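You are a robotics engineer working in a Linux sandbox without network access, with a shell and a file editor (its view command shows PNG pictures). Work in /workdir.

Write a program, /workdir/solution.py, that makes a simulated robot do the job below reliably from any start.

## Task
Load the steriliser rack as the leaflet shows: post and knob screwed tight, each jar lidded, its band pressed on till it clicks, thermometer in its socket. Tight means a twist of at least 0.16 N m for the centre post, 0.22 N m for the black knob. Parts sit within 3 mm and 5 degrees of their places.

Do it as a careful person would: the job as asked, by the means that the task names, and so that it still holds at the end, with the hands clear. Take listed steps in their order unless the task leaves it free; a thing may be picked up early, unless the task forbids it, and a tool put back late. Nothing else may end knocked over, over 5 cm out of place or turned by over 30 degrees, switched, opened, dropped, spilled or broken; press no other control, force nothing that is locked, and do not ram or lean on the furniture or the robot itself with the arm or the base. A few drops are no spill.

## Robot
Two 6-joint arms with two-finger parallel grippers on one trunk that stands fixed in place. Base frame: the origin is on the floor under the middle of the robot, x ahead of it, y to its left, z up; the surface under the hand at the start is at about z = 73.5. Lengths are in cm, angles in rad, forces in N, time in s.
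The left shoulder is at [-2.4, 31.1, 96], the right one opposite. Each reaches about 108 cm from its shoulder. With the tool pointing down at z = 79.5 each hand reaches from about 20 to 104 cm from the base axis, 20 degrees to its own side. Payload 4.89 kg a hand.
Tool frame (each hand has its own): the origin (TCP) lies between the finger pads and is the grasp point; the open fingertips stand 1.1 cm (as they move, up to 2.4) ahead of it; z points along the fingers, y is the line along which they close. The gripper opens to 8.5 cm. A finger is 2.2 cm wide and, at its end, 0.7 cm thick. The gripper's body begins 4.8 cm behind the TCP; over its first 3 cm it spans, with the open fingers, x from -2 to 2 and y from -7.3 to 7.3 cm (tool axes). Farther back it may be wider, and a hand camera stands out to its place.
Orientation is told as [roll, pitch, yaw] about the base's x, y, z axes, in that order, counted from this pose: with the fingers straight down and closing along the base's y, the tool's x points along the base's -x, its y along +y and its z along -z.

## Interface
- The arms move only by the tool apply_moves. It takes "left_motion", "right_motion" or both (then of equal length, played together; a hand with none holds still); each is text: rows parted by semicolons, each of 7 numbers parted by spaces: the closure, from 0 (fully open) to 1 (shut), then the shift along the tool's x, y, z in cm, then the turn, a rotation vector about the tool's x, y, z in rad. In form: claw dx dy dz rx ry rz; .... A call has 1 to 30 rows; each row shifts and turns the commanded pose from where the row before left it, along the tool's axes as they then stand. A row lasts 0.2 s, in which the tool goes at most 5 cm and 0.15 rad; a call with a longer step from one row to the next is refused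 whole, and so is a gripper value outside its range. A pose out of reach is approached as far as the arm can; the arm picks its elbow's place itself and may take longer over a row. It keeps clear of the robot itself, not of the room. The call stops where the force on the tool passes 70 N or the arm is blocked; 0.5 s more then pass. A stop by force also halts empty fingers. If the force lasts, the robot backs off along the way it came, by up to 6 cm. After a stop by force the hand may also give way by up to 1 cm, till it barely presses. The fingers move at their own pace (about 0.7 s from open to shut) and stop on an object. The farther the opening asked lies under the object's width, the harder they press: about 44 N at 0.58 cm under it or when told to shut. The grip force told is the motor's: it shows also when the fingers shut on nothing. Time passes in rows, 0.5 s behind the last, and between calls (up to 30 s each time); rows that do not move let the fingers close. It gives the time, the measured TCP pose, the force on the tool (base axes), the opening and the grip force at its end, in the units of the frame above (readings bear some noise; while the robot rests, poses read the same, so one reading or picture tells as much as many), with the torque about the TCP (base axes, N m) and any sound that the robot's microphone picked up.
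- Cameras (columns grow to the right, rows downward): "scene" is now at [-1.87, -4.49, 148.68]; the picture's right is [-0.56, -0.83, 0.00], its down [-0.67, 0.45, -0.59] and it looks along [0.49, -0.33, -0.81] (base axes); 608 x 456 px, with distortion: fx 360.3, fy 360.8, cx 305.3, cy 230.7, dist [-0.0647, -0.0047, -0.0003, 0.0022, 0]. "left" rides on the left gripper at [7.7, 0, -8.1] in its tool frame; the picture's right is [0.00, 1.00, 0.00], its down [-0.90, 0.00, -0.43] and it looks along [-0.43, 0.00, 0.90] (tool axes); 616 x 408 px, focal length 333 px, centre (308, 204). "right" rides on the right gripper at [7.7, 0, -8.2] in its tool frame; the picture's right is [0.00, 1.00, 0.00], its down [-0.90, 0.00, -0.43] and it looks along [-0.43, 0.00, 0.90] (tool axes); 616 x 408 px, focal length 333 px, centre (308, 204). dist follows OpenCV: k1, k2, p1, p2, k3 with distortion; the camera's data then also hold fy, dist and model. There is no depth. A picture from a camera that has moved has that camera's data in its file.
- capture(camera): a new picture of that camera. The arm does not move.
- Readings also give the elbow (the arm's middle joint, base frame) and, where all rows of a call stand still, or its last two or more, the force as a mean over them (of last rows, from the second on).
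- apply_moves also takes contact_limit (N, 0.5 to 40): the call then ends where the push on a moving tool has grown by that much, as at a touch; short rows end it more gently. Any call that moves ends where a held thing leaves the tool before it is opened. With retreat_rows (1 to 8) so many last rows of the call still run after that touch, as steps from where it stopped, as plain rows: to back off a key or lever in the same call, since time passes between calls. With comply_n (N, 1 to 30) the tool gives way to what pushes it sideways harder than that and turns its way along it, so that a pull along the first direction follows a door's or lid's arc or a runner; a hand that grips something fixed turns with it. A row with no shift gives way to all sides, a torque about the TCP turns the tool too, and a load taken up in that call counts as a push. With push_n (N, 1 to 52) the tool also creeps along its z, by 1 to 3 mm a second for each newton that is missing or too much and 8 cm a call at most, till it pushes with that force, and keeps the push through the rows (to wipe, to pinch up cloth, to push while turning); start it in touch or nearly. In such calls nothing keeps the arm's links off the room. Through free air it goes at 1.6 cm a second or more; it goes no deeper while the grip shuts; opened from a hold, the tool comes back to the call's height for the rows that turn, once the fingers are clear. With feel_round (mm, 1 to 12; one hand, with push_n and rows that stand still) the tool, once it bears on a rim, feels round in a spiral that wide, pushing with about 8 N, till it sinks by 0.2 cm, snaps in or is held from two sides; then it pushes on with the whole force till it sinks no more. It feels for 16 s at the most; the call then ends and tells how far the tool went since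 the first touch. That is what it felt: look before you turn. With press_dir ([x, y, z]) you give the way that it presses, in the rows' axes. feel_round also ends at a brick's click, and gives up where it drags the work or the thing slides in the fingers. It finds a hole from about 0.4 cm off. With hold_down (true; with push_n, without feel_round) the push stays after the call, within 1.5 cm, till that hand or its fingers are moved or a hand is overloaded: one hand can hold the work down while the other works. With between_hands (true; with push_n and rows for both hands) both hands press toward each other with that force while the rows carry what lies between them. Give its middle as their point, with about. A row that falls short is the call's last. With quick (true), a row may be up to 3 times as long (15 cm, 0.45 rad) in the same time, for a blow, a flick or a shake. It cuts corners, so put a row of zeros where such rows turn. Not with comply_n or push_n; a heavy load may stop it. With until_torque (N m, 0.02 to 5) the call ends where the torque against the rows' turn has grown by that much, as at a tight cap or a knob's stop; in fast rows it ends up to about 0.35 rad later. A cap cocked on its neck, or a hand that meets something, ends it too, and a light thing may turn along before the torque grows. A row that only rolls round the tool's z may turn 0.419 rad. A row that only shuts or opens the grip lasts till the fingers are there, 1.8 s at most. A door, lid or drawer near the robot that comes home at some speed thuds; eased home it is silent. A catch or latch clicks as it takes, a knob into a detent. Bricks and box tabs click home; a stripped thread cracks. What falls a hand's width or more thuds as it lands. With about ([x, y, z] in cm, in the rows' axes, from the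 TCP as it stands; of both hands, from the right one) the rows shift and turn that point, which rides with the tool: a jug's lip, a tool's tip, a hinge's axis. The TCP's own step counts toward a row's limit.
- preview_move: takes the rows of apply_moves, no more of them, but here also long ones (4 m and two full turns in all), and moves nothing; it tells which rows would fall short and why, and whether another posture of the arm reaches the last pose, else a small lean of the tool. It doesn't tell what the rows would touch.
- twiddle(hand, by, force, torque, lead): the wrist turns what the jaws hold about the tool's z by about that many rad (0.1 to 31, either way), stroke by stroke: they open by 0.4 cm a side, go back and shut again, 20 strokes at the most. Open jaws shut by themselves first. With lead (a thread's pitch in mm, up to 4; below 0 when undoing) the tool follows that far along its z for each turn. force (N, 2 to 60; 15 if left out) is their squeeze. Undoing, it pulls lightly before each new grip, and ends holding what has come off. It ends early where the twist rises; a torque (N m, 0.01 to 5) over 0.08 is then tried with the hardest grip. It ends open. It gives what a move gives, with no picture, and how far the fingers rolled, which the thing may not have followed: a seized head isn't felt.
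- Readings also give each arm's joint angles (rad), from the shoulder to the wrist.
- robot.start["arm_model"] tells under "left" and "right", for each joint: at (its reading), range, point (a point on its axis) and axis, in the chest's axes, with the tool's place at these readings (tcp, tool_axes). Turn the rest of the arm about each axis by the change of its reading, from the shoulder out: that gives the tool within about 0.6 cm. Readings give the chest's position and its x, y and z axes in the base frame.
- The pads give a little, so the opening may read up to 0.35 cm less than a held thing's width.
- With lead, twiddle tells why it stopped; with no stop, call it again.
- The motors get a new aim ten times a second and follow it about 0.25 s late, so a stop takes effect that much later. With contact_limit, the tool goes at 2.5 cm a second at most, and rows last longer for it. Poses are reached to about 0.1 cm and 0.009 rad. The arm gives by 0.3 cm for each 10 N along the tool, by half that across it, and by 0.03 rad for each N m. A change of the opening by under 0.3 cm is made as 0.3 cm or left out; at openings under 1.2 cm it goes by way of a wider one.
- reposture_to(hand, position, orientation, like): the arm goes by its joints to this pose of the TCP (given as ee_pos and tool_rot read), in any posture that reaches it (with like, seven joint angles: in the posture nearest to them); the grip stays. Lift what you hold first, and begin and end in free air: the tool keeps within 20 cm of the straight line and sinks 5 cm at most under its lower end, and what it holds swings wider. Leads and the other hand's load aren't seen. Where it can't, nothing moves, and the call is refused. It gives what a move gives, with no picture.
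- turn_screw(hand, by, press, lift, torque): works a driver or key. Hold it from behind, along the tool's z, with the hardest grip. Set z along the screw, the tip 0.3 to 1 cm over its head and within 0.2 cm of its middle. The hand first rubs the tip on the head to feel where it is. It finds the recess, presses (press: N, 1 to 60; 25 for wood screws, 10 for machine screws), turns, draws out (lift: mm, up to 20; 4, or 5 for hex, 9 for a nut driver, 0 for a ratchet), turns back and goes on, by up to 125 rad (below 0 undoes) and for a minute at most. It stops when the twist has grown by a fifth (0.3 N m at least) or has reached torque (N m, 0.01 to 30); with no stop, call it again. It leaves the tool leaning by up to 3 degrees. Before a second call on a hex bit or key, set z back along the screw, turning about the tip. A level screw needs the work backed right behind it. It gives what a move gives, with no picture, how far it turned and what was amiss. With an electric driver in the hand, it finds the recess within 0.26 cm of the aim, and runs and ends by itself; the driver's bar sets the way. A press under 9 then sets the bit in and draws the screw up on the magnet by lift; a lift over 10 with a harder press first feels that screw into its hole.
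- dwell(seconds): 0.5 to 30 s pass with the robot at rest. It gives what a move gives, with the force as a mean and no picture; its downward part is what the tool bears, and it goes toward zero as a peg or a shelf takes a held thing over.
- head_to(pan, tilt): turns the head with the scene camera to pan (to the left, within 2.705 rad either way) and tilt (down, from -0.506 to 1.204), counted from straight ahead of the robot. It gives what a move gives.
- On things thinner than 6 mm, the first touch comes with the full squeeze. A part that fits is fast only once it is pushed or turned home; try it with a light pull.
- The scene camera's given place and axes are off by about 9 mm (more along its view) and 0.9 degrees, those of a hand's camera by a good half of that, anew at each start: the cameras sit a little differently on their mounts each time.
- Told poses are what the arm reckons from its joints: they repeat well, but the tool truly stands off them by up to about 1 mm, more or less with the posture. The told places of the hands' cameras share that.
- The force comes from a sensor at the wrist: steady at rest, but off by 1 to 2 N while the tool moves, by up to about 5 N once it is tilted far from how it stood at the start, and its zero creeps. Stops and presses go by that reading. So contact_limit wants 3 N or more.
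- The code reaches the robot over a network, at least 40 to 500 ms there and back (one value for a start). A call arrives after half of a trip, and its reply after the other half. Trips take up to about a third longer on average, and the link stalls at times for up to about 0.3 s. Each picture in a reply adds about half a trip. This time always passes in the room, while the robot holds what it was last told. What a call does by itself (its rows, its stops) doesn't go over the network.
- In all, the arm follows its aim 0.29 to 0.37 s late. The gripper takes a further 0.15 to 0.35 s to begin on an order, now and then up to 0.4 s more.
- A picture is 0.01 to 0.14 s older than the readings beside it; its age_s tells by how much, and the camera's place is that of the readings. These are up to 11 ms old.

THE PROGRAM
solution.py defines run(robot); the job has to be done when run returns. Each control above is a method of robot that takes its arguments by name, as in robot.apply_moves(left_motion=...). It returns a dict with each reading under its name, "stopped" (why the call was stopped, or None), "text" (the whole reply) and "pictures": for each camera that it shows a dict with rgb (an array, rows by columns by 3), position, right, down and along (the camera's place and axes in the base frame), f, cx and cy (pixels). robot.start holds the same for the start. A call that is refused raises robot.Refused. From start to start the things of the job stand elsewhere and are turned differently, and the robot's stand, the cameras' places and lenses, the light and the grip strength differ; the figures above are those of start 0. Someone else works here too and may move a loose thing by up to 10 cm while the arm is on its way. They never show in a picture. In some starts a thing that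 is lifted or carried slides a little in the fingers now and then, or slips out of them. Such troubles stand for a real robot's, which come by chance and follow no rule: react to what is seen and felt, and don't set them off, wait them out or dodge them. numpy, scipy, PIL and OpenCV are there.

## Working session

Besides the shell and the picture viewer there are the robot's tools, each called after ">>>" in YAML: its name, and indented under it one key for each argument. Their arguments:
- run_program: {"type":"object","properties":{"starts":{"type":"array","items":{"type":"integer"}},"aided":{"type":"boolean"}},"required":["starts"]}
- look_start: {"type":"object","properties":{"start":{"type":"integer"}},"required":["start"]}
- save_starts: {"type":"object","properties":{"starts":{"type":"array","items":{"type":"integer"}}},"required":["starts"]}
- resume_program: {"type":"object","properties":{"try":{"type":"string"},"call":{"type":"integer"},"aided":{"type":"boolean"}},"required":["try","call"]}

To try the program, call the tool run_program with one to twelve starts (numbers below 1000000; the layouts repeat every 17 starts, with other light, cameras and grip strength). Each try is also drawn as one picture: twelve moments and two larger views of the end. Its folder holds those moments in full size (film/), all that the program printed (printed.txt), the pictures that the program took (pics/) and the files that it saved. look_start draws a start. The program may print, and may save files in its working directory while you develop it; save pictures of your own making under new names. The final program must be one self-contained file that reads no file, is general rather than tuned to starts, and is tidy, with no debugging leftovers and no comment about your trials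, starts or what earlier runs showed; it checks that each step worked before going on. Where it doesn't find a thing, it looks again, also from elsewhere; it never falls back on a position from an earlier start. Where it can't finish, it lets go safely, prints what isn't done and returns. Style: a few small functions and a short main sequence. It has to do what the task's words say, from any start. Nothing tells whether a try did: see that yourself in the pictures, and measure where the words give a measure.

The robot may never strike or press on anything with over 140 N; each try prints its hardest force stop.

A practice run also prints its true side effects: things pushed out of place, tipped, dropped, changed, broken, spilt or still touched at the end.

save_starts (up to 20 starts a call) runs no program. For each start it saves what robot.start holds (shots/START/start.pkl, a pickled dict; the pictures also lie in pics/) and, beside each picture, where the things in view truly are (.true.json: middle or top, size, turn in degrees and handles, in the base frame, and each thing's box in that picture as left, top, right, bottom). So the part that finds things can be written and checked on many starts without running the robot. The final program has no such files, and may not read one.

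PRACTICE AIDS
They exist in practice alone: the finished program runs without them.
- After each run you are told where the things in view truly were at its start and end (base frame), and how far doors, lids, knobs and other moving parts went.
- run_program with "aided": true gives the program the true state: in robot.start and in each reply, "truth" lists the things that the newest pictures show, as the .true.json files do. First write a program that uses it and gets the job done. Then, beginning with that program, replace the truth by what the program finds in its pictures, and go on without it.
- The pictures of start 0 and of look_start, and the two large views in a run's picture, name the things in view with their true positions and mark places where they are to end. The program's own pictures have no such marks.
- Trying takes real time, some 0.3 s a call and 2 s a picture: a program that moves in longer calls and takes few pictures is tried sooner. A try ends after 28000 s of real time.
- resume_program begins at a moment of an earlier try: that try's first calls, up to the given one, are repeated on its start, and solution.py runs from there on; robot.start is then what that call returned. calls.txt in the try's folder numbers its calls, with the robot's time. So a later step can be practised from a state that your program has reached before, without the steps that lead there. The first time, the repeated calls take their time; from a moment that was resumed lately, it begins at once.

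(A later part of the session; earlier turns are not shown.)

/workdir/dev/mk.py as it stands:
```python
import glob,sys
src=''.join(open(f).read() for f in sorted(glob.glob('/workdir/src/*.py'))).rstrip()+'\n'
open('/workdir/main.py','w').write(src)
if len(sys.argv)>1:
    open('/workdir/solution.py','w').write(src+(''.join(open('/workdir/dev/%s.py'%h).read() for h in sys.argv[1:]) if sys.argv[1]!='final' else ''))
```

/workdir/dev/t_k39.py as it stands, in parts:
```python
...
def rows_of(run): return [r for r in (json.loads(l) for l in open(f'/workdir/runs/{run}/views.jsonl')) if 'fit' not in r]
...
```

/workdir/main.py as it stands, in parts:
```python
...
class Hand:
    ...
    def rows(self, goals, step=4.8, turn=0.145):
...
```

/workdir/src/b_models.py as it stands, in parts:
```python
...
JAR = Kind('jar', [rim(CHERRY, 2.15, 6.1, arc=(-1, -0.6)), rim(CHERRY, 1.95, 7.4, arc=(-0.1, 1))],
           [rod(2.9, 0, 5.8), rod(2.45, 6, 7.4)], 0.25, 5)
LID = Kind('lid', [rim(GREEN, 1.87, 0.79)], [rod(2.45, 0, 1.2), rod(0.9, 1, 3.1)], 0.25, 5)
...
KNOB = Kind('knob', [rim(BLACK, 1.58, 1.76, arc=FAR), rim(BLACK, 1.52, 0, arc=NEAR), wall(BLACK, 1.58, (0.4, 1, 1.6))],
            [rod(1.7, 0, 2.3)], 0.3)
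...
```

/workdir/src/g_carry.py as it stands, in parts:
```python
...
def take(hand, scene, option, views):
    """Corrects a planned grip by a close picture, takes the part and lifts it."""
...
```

>>> run_program:
  starts: [1,2,3,5,7,8,10,11,12,13,15,16]
  aided: true

```text
start 1: the program ran to its end; ended at 2614 s after 1020 calls; force stops 0; side effects: none; picture: runs/039_start1/film.png
truly, at the start (base frame, cm): steriliser rack middle [67.9, -44.9, 76.3], turned 178.0 degrees; jar of cherries middle [52.1, -29.5, 77.2], turned -171.0 degrees; jar of cherries middle [40.6, -23.6, 77.2], turned 53.0 degrees; jar of cherries middle [52.6, -13.1, 77.2], turned -36.0 degrees; jar of cherries middle [42.7, -9.0, 77.2], turned -50.0 degrees; jar of cherries middle [65.2, -29.0, 77.2], turned -98.0 degrees; glass lid middle [72.4, -93.2, 75.0], turned -95.0 degrees; glass lid middle [64.2, -79.9, 75.0], turned -39.0 degrees; glass lid middle [43.0, -93.0, 75.0], turned 127.0 degrees; glass lid middle [43.0, -76.9, 75.0], turned 24.0 degrees; glass lid middle [52.9, -82.4, 75.0], turned 2.0 degrees; blue hold-down star middle [70.0, -12.1, 74.8], turned -54.0 degrees; dial thermometer middle [56.5, -74.1, 74.6], turned 57.0 degrees; brass band middle [37.1, -56.1, 74.3], turned -165.0 degrees; brass band middle [62.4, -61.1, 74.3], turned 96.0 degrees; brass band middle [49.0, -39.1, 74.3], turned 177.0 degrees
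truly, at the end (base frame, cm): steriliser rack middle [67.9, -44.9, 76.3], turned 178.0 degrees; jar of cherries middle [74.2, -47.1, 78.4], turned -154.0 degrees; jar of cherries middle [67.7, -51.5, 78.4], turned 128.0 degrees; jar of cherries middle [72.1, -39.7, 78.4], turned -146.0 degrees; jar of cherries middle [64.3, -39.4, 78.4], turned 22.0 degrees; jar of cherries middle [61.5, -46.6, 78.4], turned -41.0 degrees; glass lid middle [61.5, -46.6, 83.0], turned -163.0 degrees; glass lid middle [64.4, -39.4, 83.0], turned -10.0 degrees; glass lid middle [74.3, -47.1, 83.0], turned 177.0 degrees; glass lid middle [72.1, -39.8, 83.0], turned 89.0 degrees; glass lid middle [67.8, -51.6, 83.0], turned 5.0 degrees; blue hold-down star middle [68.5, -45.1, 84.5], turned -110.0 degrees; dial thermometer middle [68.3, -35.6, 81.4], turned -23.0 degrees; centre post middle [67.9, -44.9, 80.9], turned -65.0 degrees; brass band middle [72.1, -39.7, 82.4], turned -57.0 degrees; brass band middle [61.5, -46.6, 82.4], turned 71.0 degrees
EXP drop jar carry 1 of 11
jar: it slipped
EXP drop jar carry 5 of 13
jar: it slipped
EXP drop lid carry 5 of 17
lid: it slipped
lid: it slipped
EXP drop lid carry 0 of 14
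lid: it slipped
lid: the fingers met something
lid: the fingers met something
lid: the fingers met something
lid: the fingers met something
lid: the fingers met something
EXP drop thermometer lift 4 of 5
thermometer: it slipped
The rack is loaded.
calls 1020 real 4358 s

start 2: the program ran to its end; ended at 1678 s after 711 calls; force stops 0; side effects: none; picture: runs/039_start2/film.png
truly, at the start (base frame, cm): steriliser rack middle [58.6, -51.0, 76.3], turned -90.0 degrees; jar of cherries middle [42.5, -42.0, 77.2], turned 115.0 degrees; jar of cherries middle [39.7, -32.3, 77.2], turned 2.0 degrees; jar of cherries middle [43.7, -22.4, 77.2], turned -98.0 degrees; jar of cherries middle [37.5, -11.5, 77.2], turned 77.0 degrees; jar of cherries middle [71.5, -34.1, 77.2], turned -96.0 degrees; glass lid middle [41.8, -57.1, 75.0], turned -6.0 degrees; glass lid middle [70.2, -93.7, 75.0], turned -134.0 degrees; glass lid middle [40.7, -66.2, 75.0], turned 58.0 degrees; glass lid middle [38.9, -78.5, 75.0], turned 78.0 degrees; glass lid middle [47.7, -103.9, 75.0], turned -90.0 degrees; blue hold-down star middle [61.4, -16.9, 74.8], turned -46.0 degrees; dial thermometer middle [45.1, -71.5, 74.6], turned -32.0 degrees; centre post middle [67.2, -75.8, 80.9], turned -90.0 degrees; brass band middle [67.0, -67.6, 74.3], turned -148.0 degrees; brass band middle [55.0, -80.0, 74.3], turned -74.0 degrees
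truly, at the end (base frame, cm): steriliser rack middle [58.6, -51.0, 76.3], turned -91.0 degrees; jar of cherries middle [53.3, -46.9, 78.4], turned 138.0 degrees; jar of cherries middle [60.6, -57.3, 78.4], turned -65.0 degrees; jar of cherries middle [53.3, -54.9, 78.4], turned 141.0 degrees; jar of cherries middle [65.2, -51.1, 78.4], turned 9.0 degrees; jar of cherries middle [60.8, -44.7, 78.4], turned -172.0 degrees; glass lid middle [53.4, -46.9, 83.0], turned 17.0 degrees; glass lid middle [53.2, -54.9, 83.0], turned -86.0 degrees; glass lid middle [65.3, -51.1, 83.0], turned 83.0 degrees; glass lid middle [60.7, -57.3, 83.0], turned 176.0 degrees; glass lid middle [60.8, -44.8, 83.0], turned -1.0 degrees; blue hold-down star middle [59.2, -51.0, 84.5], turned -90.0 degrees; dial thermometer middle [49.4, -50.8, 81.4], turned 9.0 degrees; centre post middle [58.6, -51.0, 80.9], turned -70.0 degrees; brass band middle [60.6, -57.3, 82.4], turned 42.0 degrees; brass band middle [60.8, -44.7, 82.4], turned -128.0 degrees
EXP drop jar carry 3 of 19
jar: it slipped
EXP drop band lift 4 of 4
EXP drop knob lift 3 of 5
knob: it slipped
EXP drop thermometer carry 1 of 23
thermometer: it slipped
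The rack is loaded.
calls 711 real 2574 s

start 3: the program ran to its end; ended at 2233 s after 1050 calls; force stops 0; side effects: none; picture: runs/039_start3/film.png
truly, at the start (base frame, cm): steriliser rack middle [55.2, -39.5, 76.3], turned -90.0 degrees; jar of cherries middle [35.8, -46.3, 77.2], turned -13.0 degrees; jar of cherries middle [45.9, -13.1, 77.2], turned -113.0 degrees; jar of cherries middle [38.5, -28.2, 77.2], turned 180.0 degrees; jar of cherries middle [32.5, -19.5, 77.2], turned 107.0 degrees; jar of cherries middle [56.5, -23.5, 77.2], turned -94.0 degrees; glass lid middle [36.7, -71.5, 75.0], turned -173.0 degrees; glass lid middle [55.7, -90.0, 75.0], turned -112.0 degrees; glass lid middle [64.5, -56.6, 75.0], turned 9.0 degrees; glass lid middle [39.0, -57.6, 75.0], turned -143.0 degrees; blue hold-down star middle [60.0, -7.1, 74.8], turned -54.0 degrees; dial thermometer middle [46.9, -81.2, 74.6], turned -131.0 degrees; centre post middle [62.7, -65.6, 80.9], turned -88.0 degrees; brass band middle [56.6, -56.3, 74.3], turned -100.0 degrees; brass band middle [65.6, -88.8, 74.3], turned 70.0 degrees; brass band middle [47.1, -73.9, 74.3], turned -92.0 degrees
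truly, at the end (base frame, cm): steriliser rack middle [55.1, -39.4, 76.3], turned -91.0 degrees; jar of cherries middle [57.0, -45.8, 78.4], turned -56.0 degrees; jar of cherries middle [61.8, -39.6, 78.4], turned -173.0 degrees; jar of cherries middle [57.4, -33.2, 78.4], turned 96.0 degrees; jar of cherries middle [49.9, -35.4, 78.4], turned 90.0 degrees; jar of cherries middle [49.7, -43.1, 78.4], turned 114.0 degrees; glass lid middle [50.0, -35.4, 83.0], turned -117.0 degrees; glass lid middle [49.7, -43.1, 83.0], turned -65.0 degrees; glass lid middle [57.0, -45.9, 83.0], turned 0.0 degrees; glass lid middle [57.4, -33.2, 83.0], turned -70.0 degrees; glass lid middle [61.8, -39.7, 83.0], turned -70.0 degrees; blue hold-down star middle [55.7, -39.4, 84.5], turned -91.0 degrees; dial thermometer middle [46.1, -81.9, 74.6], turned -133.0 degrees; centre post middle [55.1, -39.4, 80.9], turned 34.0 degrees; brass band middle [49.7, -43.1, 82.4], turned -11.0 degrees; brass band middle [49.9, -35.4, 82.4], turned 76.0 degrees
EXP drop post carry 4 of 11
post: it slipped
EXP drop jar lift 2 of 4
jar: it slipped
EXP drop jar carry 5 of 12
jar: it slipped
EXP drop band carry 3 of 13
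band: it slipped
EXP drop star carry 3 of 12
star: it slipped
EXP drop knob carry 2 of 14
knob: it slipped
knob: it is not to be seen
knob: it is not to be seen
knob: it is not to be seen
knob: it is not to be seen
knob: it is not to be seen
knob: it is not to be seen
knob: it is not to be seen
Not done: the knob is not in its place. Still to be loaded: knob, thermometer.
calls 1050 real 3320 s

start 5: the program ran to its end; ended at 1933 s after 886 calls; force stops 0; side effects: jar rack lid2 was dropped, not set down; jar rack jar0 was dropped, not set down; jar rack jar2 was dropped, not set down; jar rack post was dropped, not set down; jar rack lid0 was dropped, not set down; picture: runs/039_start5/film.png
truly, at the start (base frame, cm): steriliser rack middle [51.7, -46.8, 76.3], turned 3.0 degrees; jar of cherries middle [49.1, -30.6, 77.2], turned -75.0 degrees; jar of cherries middle [39.5, -17.8, 77.2], turned -175.0 degrees; jar of cherries middle [70.0, -32.8, 77.2], turned 179.0 degrees; jar of cherries middle [29.8, -0.8, 77.2], turned 125.0 degrees; jar of cherries middle [59.8, -30.5, 77.2], turned -90.0 degrees; glass lid middle [49.5, -83.2, 75.0], turned 114.0 degrees; glass lid middle [59.0, -98.5, 75.0], turned 146.0 degrees; glass lid middle [70.0, -93.5, 75.0], turned -164.0 degrees; glass lid middle [49.4, -91.1, 75.0], turned 18.0 degrees; glass lid middle [29.4, -82.6, 75.0], turned 143.0 degrees; blue hold-down star middle [61.0, -10.8, 74.8], turned -57.0 degrees; dial thermometer middle [66.4, -79.9, 75.1], turned 75.0 degrees; centre post middle [67.2, -70.8, 80.9], turned -90.0 degrees; brass band middle [32.2, -69.5, 74.3], turned 27.0 degrees; brass band middle [62.1, -62.5, 74.3], turned -98.0 degrees
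truly, at the end (base frame, cm): steriliser rack middle [51.7, -46.8, 76.3], turned 3.0 degrees; jar of cherries middle [57.8, -44.5, 78.4], turned -45.0 degrees; jar of cherries middle [45.3, -45.1, 78.4], turned 172.0 degrees; jar of cherries middle [55.8, -52.0, 78.4], turned -91.0 degrees; jar of cherries middle [51.5, -40.3, 78.4], turned 7.0 degrees; jar of cherries middle [48.1, -52.3, 78.4], turned -178.0 degrees; glass lid middle [52.3, -74.5, 76.7], turned 133.0 degrees; glass lid middle [48.1, -52.3, 83.0], turned -144.0 degrees; glass lid middle [55.8, -52.0, 83.0], turned -133.0 degrees; glass lid middle [51.5, -40.2, 83.0], turned 35.0 degrees; glass lid middle [45.4, -45.2, 83.0], turned -169.0 degrees; blue hold-down star middle [61.0, -10.8, 74.8], turned -57.0 degrees; dial thermometer middle [66.1, -79.7, 75.1], turned 69.0 degrees; centre post middle [51.7, -46.8, 80.9], turned -57.0 degrees; brass band middle [32.2, -69.5, 74.3], turned 27.0 degrees; brass band middle [62.1, -62.5, 74.3], turned -98.0 degrees
EXP drop post carry 3 of 11
post: it slipped
jar: it slipped
EXP drop jar carry 0 of 17
jar: it slipped
jar: it slipped
EXP drop jar carry 3 of 13
jar: it slipped
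lid: it slipped
EXP drop lid carry 3 of 14
lid: it slipped
EXP drop lid carry 5 of 14
lid: it slipped
lid: the fingers met something
lid: the fingers met something
lid: it is not to be seen
lid: the fingers met something
lid: the fingers met something
lid: it is not to be seen
lid: the fingers met something
Not done: the lid is not in its place. Still to be loaded: star, lid, band, knob, thermometer.
calls 886 real 3184 s

start 7: the program ran to its end; ended at 1038 s after 496 calls; force stops 0; side effects: none; picture: runs/039_start7/film.png
truly, at the start (base frame, cm): steriliser rack middle [53.8, -40.8, 76.3], turned -89.0 degrees; jar of cherries middle [51.5, -24.5, 77.2], turned 123.0 degrees; jar of cherries middle [34.1, -5.4, 77.2], turned -125.0 degrees; jar of cherries middle [44.4, -3.0, 77.2], turned -76.0 degrees; jar of cherries middle [28.9, 5.4, 77.2], turned -61.0 degrees; jar of cherries middle [36.2, -22.1, 77.2], turned -110.0 degrees; glass lid middle [34.3, -42.6, 75.0], turned 13.0 degrees; glass lid middle [28.6, -66.4, 75.0], turned 94.0 degrees; glass lid middle [46.2, -82.7, 75.0], turned 65.0 degrees; glass lid middle [39.7, -64.6, 75.0], turned 35.0 degrees; glass lid middle [47.3, -93.5, 75.0], turned -124.0 degrees; blue hold-down star middle [60.0, -7.1, 74.8], turned -54.0 degrees; dial thermometer middle [36.0, -59.7, 74.6], turned -7.0 degrees; centre post middle [56.9, -68.3, 80.9], turned -103.0 degrees; brass band middle [28.7, -77.1, 74.3], turned -101.0 degrees; brass band middle [47.9, -59.5, 74.3], turned 8.0 degrees
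truly, at the end (base frame, cm): steriliser rack middle [53.8, -40.8, 76.3], turned -89.0 degrees; jar of cherries middle [48.5, -44.7, 78.4], turned 63.0 degrees; jar of cherries middle [48.4, -37.0, 78.4], turned -162.0 degrees; jar of cherries middle [60.4, -40.7, 78.4], turned -143.0 degrees; jar of cherries middle [19.6, 7.9, 77.2], turned -158.0 degrees; jar of cherries middle [55.7, -34.5, 78.4], turned 154.0 degrees; glass lid middle [34.3, -42.6, 75.0], turned 13.0 degrees; glass lid middle [28.6, -66.4, 75.0], turned 94.0 degrees; glass lid middle [46.2, -82.7, 75.0], turned 65.0 degrees; glass lid middle [39.7, -64.6, 75.0], turned 35.0 degrees; glass lid middle [47.3, -93.5, 75.0], turned -124.0 degrees; blue hold-down star middle [60.0, -7.1, 74.8], turned -54.0 degrees; centre post middle [53.8, -40.8, 80.9], turned -74.0 degrees; brass band middle [28.7, -77.1, 74.3], turned -101.0 degrees; brass band middle [47.9, -59.5, 74.3], turned 8.0 degrees; brass band middle [61.6, -91.7, 74.3], turned -57.0 degrees
EXP drop post lift 3 of 4
post: it slipped
EXP drop jar carry 3 of 16
jar: it slipped
jar: it is not to be seen
jar: there is no way to take it
jar: it is not where it was
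jar: it is not to be seen
jar: it is not to be seen
jar: it is not where it was
jar: it is not to be seen
jar: there is no way to take it
Not done: the jar is not in its place. Still to be loaded: star, jar, lid, band, knob, thermometer.
calls 496 real 2421 s

start 8: the program ran to its end; ended at 2082 s after 869 calls; force stops 0; side effects: none; picture: runs/039_start8/film.png
truly, at the start (base frame, cm): steriliser rack middle [53.6, -41.0, 76.3], turned -90.0 degrees; jar of cherries middle [36.6, -21.8, 77.2], turned -106.0 degrees; jar of cherries middle [45.8, -4.0, 77.2], turned -145.0 degrees; jar of cherries middle [51.7, -24.0, 77.2], turned -143.0 degrees; jar of cherries middle [45.9, 6.6, 77.2], turned -31.0 degrees; jar of cherries middle [63.5, -21.9, 77.2], turned 31.0 degrees; glass lid middle [33.9, -36.7, 75.0], turned -8.0 degrees; glass lid middle [28.2, -58.5, 75.0], turned -160.0 degrees; glass lid middle [42.4, -96.0, 75.0], turned -152.0 degrees; glass lid middle [66.2, -56.1, 75.0], turned -87.0 degrees; glass lid middle [47.7, -74.1, 75.0], turned 163.0 degrees; blue hold-down star middle [60.7, -5.6, 74.8], turned -93.0 degrees; dial thermometer middle [63.8, -79.6, 74.6], turned 1.0 degrees; centre post middle [65.3, -65.3, 80.9], turned -118.0 degrees; brass band middle [48.8, -58.1, 74.3], turned -94.0 degrees; brass band middle [65.2, -94.4, 74.3], turned 91.0 degrees
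truly, at the end (base frame, cm): steriliser rack middle [53.6, -41.0, 76.3], turned -90.0 degrees; jar of cherries middle [55.7, -34.6, 78.4], turned 157.0 degrees; jar of cherries middle [48.3, -44.8, 78.4], turned 88.0 degrees; jar of cherries middle [55.7, -47.2, 78.4], turned 172.0 degrees; jar of cherries middle [48.3, -37.0, 78.4], turned -67.0 degrees; jar of cherries middle [60.2, -41.0, 78.4], turned -14.0 degrees; glass lid middle [55.7, -47.3, 83.0], turned -15.0 degrees; glass lid middle [48.4, -44.9, 83.0], turned -86.0 degrees; glass lid middle [55.7, -34.6, 83.0], turned -62.0 degrees; glass lid middle [48.3, -37.0, 83.0], turned -88.0 degrees; glass lid middle [60.3, -41.1, 83.0], turned -159.0 degrees; blue hold-down star middle [54.2, -40.9, 84.5], turned -90.0 degrees; dial thermometer middle [44.3, -40.9, 81.4], turned -60.0 degrees; centre post middle [53.6, -41.0, 80.9], turned -85.0 degrees; brass band middle [55.7, -47.2, 82.4], turned -109.0 degrees; brass band middle [48.3, -37.0, 82.4], turned 174.0 degrees
EXP drop post carry 1 of 11
post: it slipped
EXP drop lid lift 4 of 5
lid: it slipped
EXP drop band carry 4 of 17
band: it slipped
EXP drop band lift 4 of 5
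band: it slipped
EXP drop knob carry 1 of 9
knob: it slipped
The rack is loaded.
calls 869 real 3237 s

start 10: the program ran to its end; ended at 1850 s after 791 calls; force stops 0; side effects: none; picture: runs/039_start10/film.png
truly, at the start (base frame, cm): steriliser rack middle [64.8, -46.5, 76.3], turned -88.0 degrees; jar of cherries middle [36.7, -30.2, 77.2], turned 153.0 degrees; jar of cherries middle [46.6, -36.9, 77.2], turned -6.0 degrees; jar of cherries middle [46.7, -23.1, 77.2], turned -49.0 degrees; jar of cherries middle [44.2, -7.1, 77.2], turned -97.0 degrees; jar of cherries middle [72.3, -30.0, 77.2], turned 38.0 degrees; glass lid middle [58.0, -67.4, 75.0], turned -165.0 degrees; glass lid middle [43.4, -45.5, 75.0], turned 95.0 degrees; glass lid middle [61.8, -86.1, 75.0], turned -168.0 degrees; glass lid middle [63.3, -93.5, 75.0], turned -170.0 degrees; blue hold-down star middle [66.2, -12.6, 74.8], turned -45.0 degrees; dial thermometer middle [77.1, -69.9, 75.3], turned -44.0 degrees; centre post middle [73.1, -69.5, 80.9], turned -84.0 degrees; brass band middle [72.3, -61.8, 74.3], turned 90.0 degrees; brass band middle [34.8, -79.5, 74.3], turned 124.0 degrees; brass band middle [55.6, -76.1, 74.3], turned -61.0 degrees
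truly, at the end (base frame, cm): steriliser rack middle [64.8, -46.5, 76.3], turned -89.0 degrees; jar of cherries middle [59.4, -42.8, 78.4], turned 153.0 degrees; jar of cherries middle [59.6, -50.6, 78.4], turned 93.0 degrees; jar of cherries middle [71.4, -46.4, 78.4], turned -93.0 degrees; jar of cherries middle [66.7, -40.3, 78.4], turned 152.0 degrees; jar of cherries middle [66.9, -52.8, 78.4], turned -96.0 degrees; glass lid middle [59.5, -42.8, 83.0], turned -142.0 degrees; glass lid middle [66.9, -52.8, 83.0], turned 114.0 degrees; glass lid middle [59.6, -50.6, 83.0], turned -122.0 degrees; glass lid middle [71.4, -46.4, 83.0], turned 103.0 degrees; glass lid middle [66.7, -40.3, 83.0], turned -86.0 degrees; blue hold-down star middle [64.9, -47.1, 84.5], turned -161.0 degrees; dial thermometer middle [77.1, -69.9, 75.3], turned -44.0 degrees; centre post middle [64.8, -46.5, 80.9], turned -152.0 degrees; brass band middle [66.9, -52.8, 82.4], turned 113.0 degrees; brass band middle [71.4, -46.4, 82.4], turned -167.0 degrees
EXP drop post carry 5 of 11
post: it slipped
EXP drop jar lift 4 of 4
EXP drop jar lift 2 of 4
jar: it slipped
EXP drop lid lift 4 of 4
EXP drop lid carry 4 of 11
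lid: it slipped
EXP drop star carry 5 of 12
star: it slipped
EXP drop knob carry 2 of 10
knob: it slipped
Not done: the knob is not screwed home. Still to be loaded: thermometer.
calls 791 real 2994 s

start 11: the program ran to its end; ended at 2061 s after 1026 calls; force stops 0; side effects: none; picture: runs/039_start11/film.png
truly, at the start (base frame, cm): steriliser rack middle [56.3, -43.6, 76.3], turned -87.0 degrees; jar of cherries middle [33.0, -26.2, 77.2], turned -160.0 degrees; jar of cherries middle [43.2, -8.5, 77.2], turned -69.0 degrees; jar of cherries middle [59.1, -21.0, 77.2], turned 6.0 degrees; jar of cherries middle [27.6, -0.8, 77.2], turned 109.0 degrees; jar of cherries middle [51.4, -28.0, 77.2], turned 179.0 degrees; glass lid middle [31.4, -50.0, 75.0], turned 54.0 degrees; glass lid middle [40.0, -54.2, 75.0], turned -66.0 degrees; glass lid middle [44.0, -73.2, 75.0], turned -92.0 degrees; glass lid middle [45.5, -81.4, 75.0], turned -94.0 degrees; glass lid middle [56.5, -93.2, 75.0], turned 77.0 degrees; blue hold-down star middle [58.7, -3.9, 74.8], turned -77.0 degrees; dial thermometer middle [55.8, -81.2, 74.6], turned -127.0 degrees; centre post middle [62.2, -65.8, 80.9], turned -90.0 degrees; brass band middle [51.0, -62.6, 74.3], turned 170.0 degrees; brass band middle [55.5, -73.2, 74.3], turned 71.0 degrees
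truly, at the end (base frame, cm): steriliser rack middle [56.3, -43.5, 76.3], turned -87.0 degrees; jar of cherries middle [50.8, -39.9, 78.4], turned -165.0 degrees; jar of cherries middle [51.1, -47.7, 78.4], turned 65.0 degrees; jar of cherries middle [58.1, -37.3, 78.4], turned 143.0 degrees; jar of cherries middle [62.9, -43.3, 78.4], turned 28.0 degrees; jar of cherries middle [58.6, -49.7, 78.4], turned 152.0 degrees; glass lid middle [58.5, -49.7, 83.0], turned 79.0 degrees; glass lid middle [51.1, -47.8, 83.0], turned -33.0 degrees; glass lid middle [62.9, -43.3, 83.0], turned -52.0 degrees; glass lid middle [58.0, -37.2, 83.0], turned -5.0 degrees; glass lid middle [50.8, -39.9, 83.0], turned 110.0 degrees; blue hold-down star middle [56.6, -44.1, 84.5], turned -159.0 degrees; dial thermometer middle [47.1, -44.0, 81.4], turned 132.0 degrees; centre post middle [56.3, -43.5, 80.9], turned -64.0 degrees; brass band middle [51.1, -47.7, 82.4], turned -111.0 degrees; brass band middle [58.6, -49.7, 82.4], turned -24.0 degrees
EXP drop jar carry 1 of 11
jar: it slipped
EXP drop jar carry 4 of 21
jar: it slipped
EXP drop lid lift 3 of 4
lid: it slipped
EXP drop band carry 1 of 14
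band: it slipped
EXP drop band carry 5 of 16
band: it slipped
EXP drop knob lift 3 of 4
knob: it slipped
The rack is loaded.
calls 1026 real 3258 s

start 12: the program ran to its end; ended at 1220 s after 547 calls; force stops 0; side effects: jar rack jar3 broken; picture: runs/039_start12/film.png
truly, at the start (base frame, cm): steriliser rack middle [55.7, -40.2, 76.3], turned -89.0 degrees; jar of cherries middle [46.1, -24.0, 77.2], turned -78.0 degrees; jar of cherries middle [40.7, -15.0, 77.2], turned -157.0 degrees; jar of cherries middle [40.4, -5.0, 77.2], turned -120.0 degrees; jar of cherries middle [39.4, 8.9, 77.2], turned -147.0 degrees; jar of cherries middle [60.7, -23.9, 77.2], turned -111.0 degrees; glass lid middle [38.1, -29.2, 75.0], turned 100.0 degrees; glass lid middle [35.6, -41.9, 75.0], turned 163.0 degrees; glass lid middle [48.0, -77.0, 75.0], turned 71.0 degrees; glass lid middle [55.6, -85.2, 75.0], turned 72.0 degrees; glass lid middle [24.5, -80.0, 75.0], turned 115.0 degrees; blue hold-down star middle [58.4, -4.2, 74.8], turned -62.0 degrees; dial thermometer middle [65.4, -70.9, 75.3], turned -91.0 degrees; centre post middle [61.2, -66.9, 80.9], turned -75.0 degrees; brass band middle [42.6, -60.6, 74.3], turned -73.0 degrees; brass band middle [53.5, -57.8, 74.3], turned 12.0 degrees
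truly, at the end (base frame, cm): steriliser rack middle [55.6, -40.2, 76.3], turned -89.0 degrees; jar of cherries middle [50.2, -36.3, 78.4], turned -70.0 degrees; jar of cherries middle [50.3, -44.1, 78.4], turned -96.0 degrees; jar of cherries middle [57.7, -33.8, 78.4], turned 29.0 degrees; jar of cherries middle [-976.6, 471.2, -5999.9], turned 161.0 degrees; jar of cherries middle [62.3, -40.0, 78.4], turned -156.0 degrees; glass lid middle [38.1, -29.2, 75.0], turned 100.0 degrees; glass lid middle [35.6, -41.9, 75.0], turned 163.0 degrees; glass lid middle [48.0, -77.0, 75.0], turned 71.0 degrees; glass lid middle [55.6, -85.2, 75.0], turned 72.0 degrees; glass lid middle [24.5, -80.0, 75.0], turned 115.0 degrees; blue hold-down star middle [58.4, -4.2, 74.8], turned -62.0 degrees; dial thermometer middle [65.4, -70.9, 75.4], turned -91.0 degrees; centre post middle [55.6, -40.2, 80.9], turned -53.0 degrees; brass band middle [42.6, -60.6, 74.3], turned -73.0 degrees; brass band middle [53.5, -57.8, 74.3], turned 12.0 degrees
EXP drop post lift 4 of 5
post: it slipped
EXP drop jar carry 2 of 17
jar: it slipped
EXP drop jar carry 5 of 21
jar: it slipped
jar: it is not to be seen
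jar: it is not where it was
jar: it is not to be seen
jar: it is not to be seen
jar: it is not where it was
jar: it is not to be seen
jar: it is not to be seen
jar: it is not where it was
Not done: the jar is not in its place. Still to be loaded: star, jar, lid, band, knob, thermometer.
calls 547 real 2676 s

start 13: the program ran to its end; ended at 1800 s after 790 calls; force stops 0; side effects: none; picture: runs/039_start13/film.png
truly, at the start (base frame, cm): steriliser rack middle [59.4, -48.0, 76.3], turned -92.0 degrees; jar of cherries middle [47.1, -21.2, 77.2], turned 120.0 degrees; jar of cherries middle [35.7, -19.2, 77.2], turned 41.0 degrees; jar of cherries middle [47.6, -11.6, 77.2], turned -79.0 degrees; jar of cherries middle [39.0, -2.7, 77.2], turned 166.0 degrees; jar of cherries middle [65.1, -30.1, 77.2], turned -137.0 degrees; glass lid middle [43.4, -58.9, 75.0], turned 2.0 degrees; glass lid middle [31.2, -80.3, 75.0], turned -41.0 degrees; glass lid middle [45.7, -67.6, 75.0], turned -180.0 degrees; glass lid middle [34.3, -64.0, 75.0], turned -139.0 degrees; glass lid middle [57.1, -69.0, 75.0], turned -121.0 degrees; blue hold-down star middle [64.9, -11.9, 74.8], turned -53.0 degrees; dial thermometer middle [53.4, -81.5, 74.6], turned -99.0 degrees; centre post middle [71.0, -71.1, 80.9], turned -101.0 degrees; brass band middle [41.7, -39.2, 74.3], turned 14.0 degrees; brass band middle [71.7, -88.9, 74.3], turned -5.0 degrees
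truly, at the end (base frame, cm): steriliser rack middle [59.4, -48.0, 76.3], turned -93.0 degrees; jar of cherries middle [54.4, -43.9, 78.4], turned 80.0 degrees; jar of cherries middle [61.8, -41.7, 78.4], turned -58.0 degrees; jar of cherries middle [54.0, -51.6, 78.4], turned -8.0 degrees; jar of cherries middle [61.2, -54.4, 78.4], turned 66.0 degrees; jar of cherries middle [66.1, -48.3, 78.4], turned -177.0 degrees; glass lid middle [54.4, -43.9, 83.0], turned 30.0 degrees; glass lid middle [61.8, -41.8, 83.0], turned 62.0 degrees; glass lid middle [54.0, -51.6, 83.0], turned -136.0 degrees; glass lid middle [66.1, -48.3, 83.0], turned -96.0 degrees; glass lid middle [61.3, -54.4, 83.0], turned -96.0 degrees; blue hold-down star middle [60.1, -48.0, 84.5], turned -92.0 degrees; dial thermometer middle [50.3, -47.7, 81.4], turned -13.0 degrees; centre post middle [59.4, -48.0, 80.9], turned 153.0 degrees; brass band middle [61.8, -41.7, 82.4], turned 103.0 degrees; brass band middle [61.2, -54.4, 82.4], turned -64.0 degrees
EXP drop post carry 1 of 11
post: it slipped
EXP drop jar carry 4 of 14
jar: it slipped
EXP drop jar lift 4 of 5
jar: it slipped
EXP drop band lift 4 of 4
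EXP drop band carry 0 of 13
band: it slipped
EXP drop star lift 2 of 5
star: it slipped
EXP drop knob lift 4 of 4
The rack is loaded.
calls 790 real 2989 s

start 15: the program ran to its end; ended at 1030 s after 418 calls; force stops 0; side effects: jar rack jar3 broken; picture: runs/039_start15/film.png
truly, at the start (base frame, cm): steriliser rack middle [57.3, -40.5, 76.3], turned -82.0 degrees; jar of cherries middle [36.8, -54.5, 77.2], turned 178.0 degrees; jar of cherries middle [41.1, -22.6, 77.2], turned -112.0 degrees; jar of cherries middle [66.6, 10.6, 77.2], turned 106.0 degrees; jar of cherries middle [57.6, 15.5, 77.2], turned 81.0 degrees; jar of cherries middle [32.2, -3.6, 77.2], turned -158.0 degrees; glass lid middle [61.5, -58.5, 75.0], turned -10.0 degrees; glass lid middle [26.5, -56.1, 75.0], turned -176.0 degrees; glass lid middle [64.3, -87.2, 75.0], turned -151.0 degrees; glass lid middle [46.9, -77.8, 75.0], turned 87.0 degrees; glass lid middle [49.2, -85.1, 75.0], turned 99.0 degrees; blue hold-down star middle [58.4, -7.5, 74.8], turned -52.0 degrees; dial thermometer middle [66.5, -69.1, 75.3], turned -46.0 degrees; centre post middle [62.0, -66.8, 80.9], turned -92.0 degrees; brass band middle [51.7, -59.1, 74.3], turned -97.0 degrees; brass band middle [50.1, -94.9, 74.3], turned 59.0 degrees
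truly, at the end (base frame, cm): steriliser rack middle [57.3, -40.5, 76.3], turned -83.0 degrees; jar of cherries middle [63.8, -39.7, 78.4], turned -167.0 degrees; jar of cherries middle [51.4, -37.4, 78.4], turned -112.0 degrees; jar of cherries middle [52.5, -45.0, 78.4], turned -6.0 degrees; jar of cherries middle [-972.9, 476.6, -6002.2], turned 112.0 degrees; jar of cherries middle [58.5, -33.9, 78.4], turned 92.0 degrees; glass lid middle [61.5, -58.5, 75.0], turned -10.0 degrees; glass lid middle [64.3, -87.2, 75.0], turned -151.0 degrees; glass lid middle [46.9, -77.8, 75.0], turned 87.0 degrees; glass lid middle [49.2, -85.1, 75.0], turned 99.0 degrees; blue hold-down star middle [58.4, -7.5, 74.8], turned -52.0 degrees; dial thermometer middle [66.5, -69.1, 75.3], turned -46.0 degrees; centre post middle [57.3, -40.5, 80.9], turned -60.0 degrees; brass band middle [51.7, -59.1, 74.3], turned -97.0 degrees; brass band middle [50.1, -94.9, 74.3], turned 59.0 degrees; brass band middle [28.6, -71.4, 74.3], turned -3.0 degrees
EXP drop post lift 2 of 4
post: it slipped
EXP drop jar carry 2 of 19
jar: it slipped
jar: it is not to be seen
jar: it is not to be seen
jar: it is not to be seen
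jar: it is not to be seen
jar: it is not to be seen
jar: it is not to be seen
jar: it is not to be seen
Not done: the jar is not in its place. Still to be loaded: star, jar, lid, band, knob, thermometer.
calls 418 real 2237 s

start 16: the program ran to its end; ended at 1158 s after 487 calls; force stops 0; side effects: none; picture: runs/039_start16/film.png
truly, at the start (base frame, cm): steriliser rack middle [53.6, -51.0, 76.3], turned -90.0 degrees; jar of cherries middle [45.1, -32.1, 77.2], turned -94.0 degrees; jar of cherries middle [36.1, -28.2, 77.2], turned -19.0 degrees; jar of cherries middle [31.4, -43.0, 77.2], turned -113.0 degrees; jar of cherries middle [41.0, -1.8, 77.2], turned -96.0 degrees; jar of cherries middle [55.2, -28.8, 77.2], turned -61.0 degrees; glass lid middle [36.9, -53.9, 75.0], turned -149.0 degrees; glass lid middle [48.7, -96.4, 75.0], turned -105.0 degrees; glass lid middle [44.0, -69.6, 75.0], turned -11.0 degrees; glass lid middle [61.5, -94.4, 75.0], turned 111.0 degrees; glass lid middle [50.5, -105.7, 75.0], turned 55.0 degrees; blue hold-down star middle [55.2, -11.5, 74.8], turned 87.0 degrees; dial thermometer middle [60.1, -97.0, 75.4], turned -1.0 degrees; centre post middle [63.7, -75.7, 80.9], turned -82.0 degrees; brass band middle [54.0, -67.3, 74.3], turned -48.0 degrees; brass band middle [53.9, -76.2, 74.3], turned -90.0 degrees
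truly, at the end (base frame, cm): steriliser rack middle [53.6, -50.9, 76.3], turned -90.0 degrees; jar of cherries middle [48.2, -47.1, 78.4], turned -86.0 degrees; jar of cherries middle [55.7, -44.6, 78.4], turned -101.0 degrees; jar of cherries middle [48.3, -54.8, 78.4], turned 130.0 degrees; jar of cherries middle [60.2, -51.0, 78.4], turned -98.0 degrees; glass lid middle [48.7, -96.4, 75.0], turned -105.0 degrees; glass lid middle [44.0, -69.6, 75.0], turned -11.0 degrees; glass lid middle [61.5, -94.4, 75.0], turned 111.0 degrees; glass lid middle [50.5, -105.7, 75.0], turned 55.0 degrees; blue hold-down star middle [55.2, -11.5, 74.8], turned 87.0 degrees; dial thermometer middle [60.1, -97.0, 75.4], turned -1.0 degrees; centre post middle [53.6, -50.9, 80.9], turned -70.0 degrees; brass band middle [54.0, -67.3, 74.3], turned -48.0 degrees; brass band middle [53.9, -76.2, 74.3], turned -90.0 degrees; brass band middle [47.0, -85.9, 74.3], turned -24.0 degrees; brass band middle [32.5, -72.1, 74.3], turned 45.0 degrees
EXP drop post lift 2 of 4
post: it slipped
EXP drop jar carry 0 of 12
jar: it slipped
jar: there is no way to take it
jar: there is no way to take it
jar: there is no way to take it
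jar: there is no way to take it
jar: there is no way to take it
jar: there is no way to take it
jar: there is no way to take it
Not done: the jar is not in its place. Still to be loaded: star, jar, lid, band, knob, thermometer.
calls 487 real 2560 s
```

```bash
cd /workdir
cat > dev/t_f39.py <<'EOF'
import sys; sys.path.insert(0,'/workdir/dev')
from t_k39 import *
L=[]
for s,kind,test in ((16,JAR,lambda t:t['tilt']>20 or t['centre'][2]<77.9),(7,JAR,lambda t:t['centre'][0]<25),(5,LID,lambda t:t['tilt']>10),(1,LID,lambda t:t['tilt']>10),(3,KNOB,lambda t:True),(10,KNOB,lambda t:True)):
    run=f'039_start{s}'; rows=rows_of(run); last=None; hits=[]
    for r in rows:
        T=[t for t in r['truth'] if NAMES[kind.name] in t['name'] and test(t)]
        if T and (kind is not JAR or r['n']>rows[-1]['n']-120): hits.append((r,T[0]))
    for r,t in hits:
        key=(tuple(np.round(t['centre'])),round(t['tilt']/10))
        if key!=last: print(s,r['n'],r['who'][:30],t['centre'],t['tilt'])
        last=key
EOF
python dev/t_f39.py; for s in 16 7; do grep "parts " runs/039_start$s/log.txt | tail -8 | sed 's/.*\(jar[^]]*]\).*/\1/' | cut -c1-40 | tr '\n' ' '; echo; done; tail -60 runs/039_start16/log.txt | grep -v -E "overview|rolled" | cut -c1-170 | tail -14
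```

```text
16 368 overview<table_views<survey<pe [28.5, -48.3, 76.4] 90
7 380 overview<table_views<survey<pe [19.6, 7.9, 77.2] 180
3 10 overview<table_views<first_sur [67.3, -72.7, 74.6] 0
3 869 overview<table_views<survey<pe [76.3, -72.0, 75.5] 85
10 10 overview<table_views<first_sur [65.6, -69.6, 74.6] 0
10 724 overview<table_views<survey<pe [64.8, -75.0, 74.6] 180
jar![28.3 -48.6] jar![28.5 -48.4] jar![28.4 -48.5] jar![28.3 -48.5] jar![28.4 -48.4] jar![28.5 -48.6] jar![28.3 -48.5] jar![28.4 -48.4] 
jar[20.0 8.4] jar![69.5 17.3]    parts star[59.5 -7.5] lid[47.3 -93.5]    parts star[59.5 -7.5] lid[47.3 -93.5] jar![23.6 16.7]    parts star[59.5 -7.5] lid[47.3 -93.5] jar[20.0 8.4] jar![27.5 15.5] 
   parts star[55.8 -11.5] lid[50.5 -105.7] lid[44.1 -69.5] lid[36.9 -53.9] lid[48.7 -96.4] lid[61.5 -94.4] band[54.0 -67.3] band[47.0 -85.9] band[53.9 -76.2] band[32.5 -7
   fit jar measure<<genexpr><best_first<relocate<in v462 [28.62 -47.67 73.50] lean 0.0 moved [0.37 0.86 0.00] score 0.07 err [0.12 0.63 0.80] tilt 90
463 preview: right hand would fall short: row 5, 6 (row 5: the arm would meet the robot's body; short by 4.4 cm and 0.0 rad; another posture of the arm reaches the last p
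   choose None
   choose None
!! MISHAP there is no way to take it
464 open<release<let_go  [46.52 -48.65 104.63] [0.01 0.44 0.00] F [1 -2 -0] w 8.36 0 t1100/2387
465 move<withdraw<let_go  [46.52 -48.65 104.63] [0.01 0.44 0.00] F [1 -2 -0] w 8.36 0 t1101/2388
475 preview: right hand would fall short: row 2 (row 2: joint 3 at its end (1 is at the shoulder); short by 7.1 cm and 0.0 rad; no clear posture reaches the last pose fro
482 preview: right hand would fall short: row 2 (row 2: joint 3 at its end (1 is at the shoulder); short by 35.6 cm and 0.0 rad; no clear posture reaches the last pose fr
483 preview: right hand would fall short: row 2 (row 2: joint 3 at its end (1 is at the shoulder); short by 13.5 cm and 0.052 rad; no clear posture reaches the last pose 
   fit rack find_rack<survey<persist<persist<run v486 [53.63 -50.96 73.55] lean 0.0 moved [-0.02 -0.04 0.00] score 0.39 err [0.03 -0.06 0.10] tilt 0
   parts star[55.8 -11.5] lid[48.7 -96.4] lid[50.5 -105.7] lid[44.0 -69.6] lid[36.9 -53.9] lid[61.5 -94.4] band[54.0 -67.3] band[53.9 -76.2] band[47.0 -85.9] band[32.5 -7
487 move<run<run  [63.93 -87.97 112.18] [-0.00 0.15 0.00] F [1 -1 0] w 8.36 0 t1158/2560
```

```bash
cd /workdir && ls runs/039_start3/film | tail -4; python - <<'EOF'
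import cv2,numpy as np
L=[]
for s in (3,16,5,7):
    im=cv2.imread(f'/workdir/runs/039_start{s}/film.png'); L.append(im[600:1000,:])
cv2.imwrite('/workdir/tmp/m.png',np.vstack(L))
EOF
```

```text
08_1459s.png
09_1706s.png
10_1991s.png
11_2233s.png
```

View /workdir/tmp/m.png

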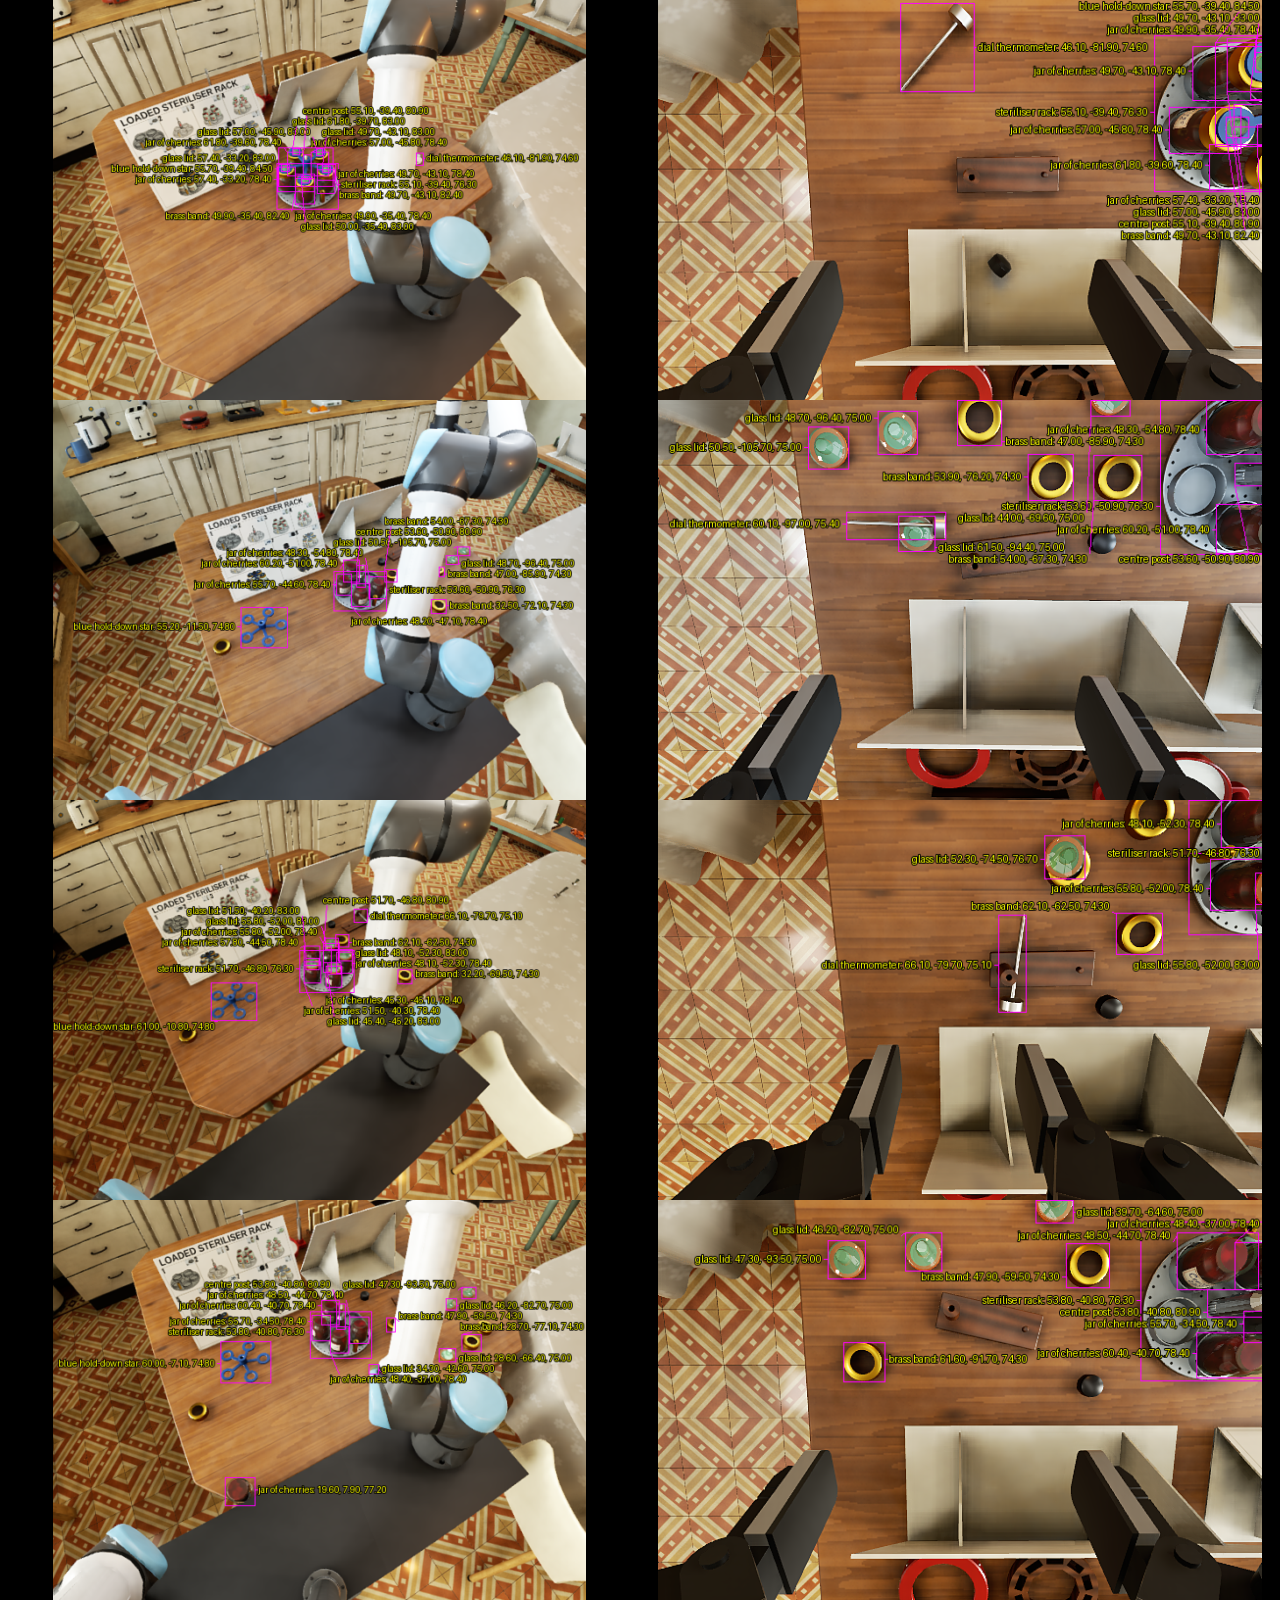

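```bash
cd /workdir && python dev/mk.py final && cmp main.py solution.py && grep -c -E "EXP|_say|truth" solution.py; cp solution.py tmp/sol_040.py; rm -rf tmp/src_040; cp -r src tmp/src_040; wc -l solution.py
```

```text
0
1219 solution.py
```

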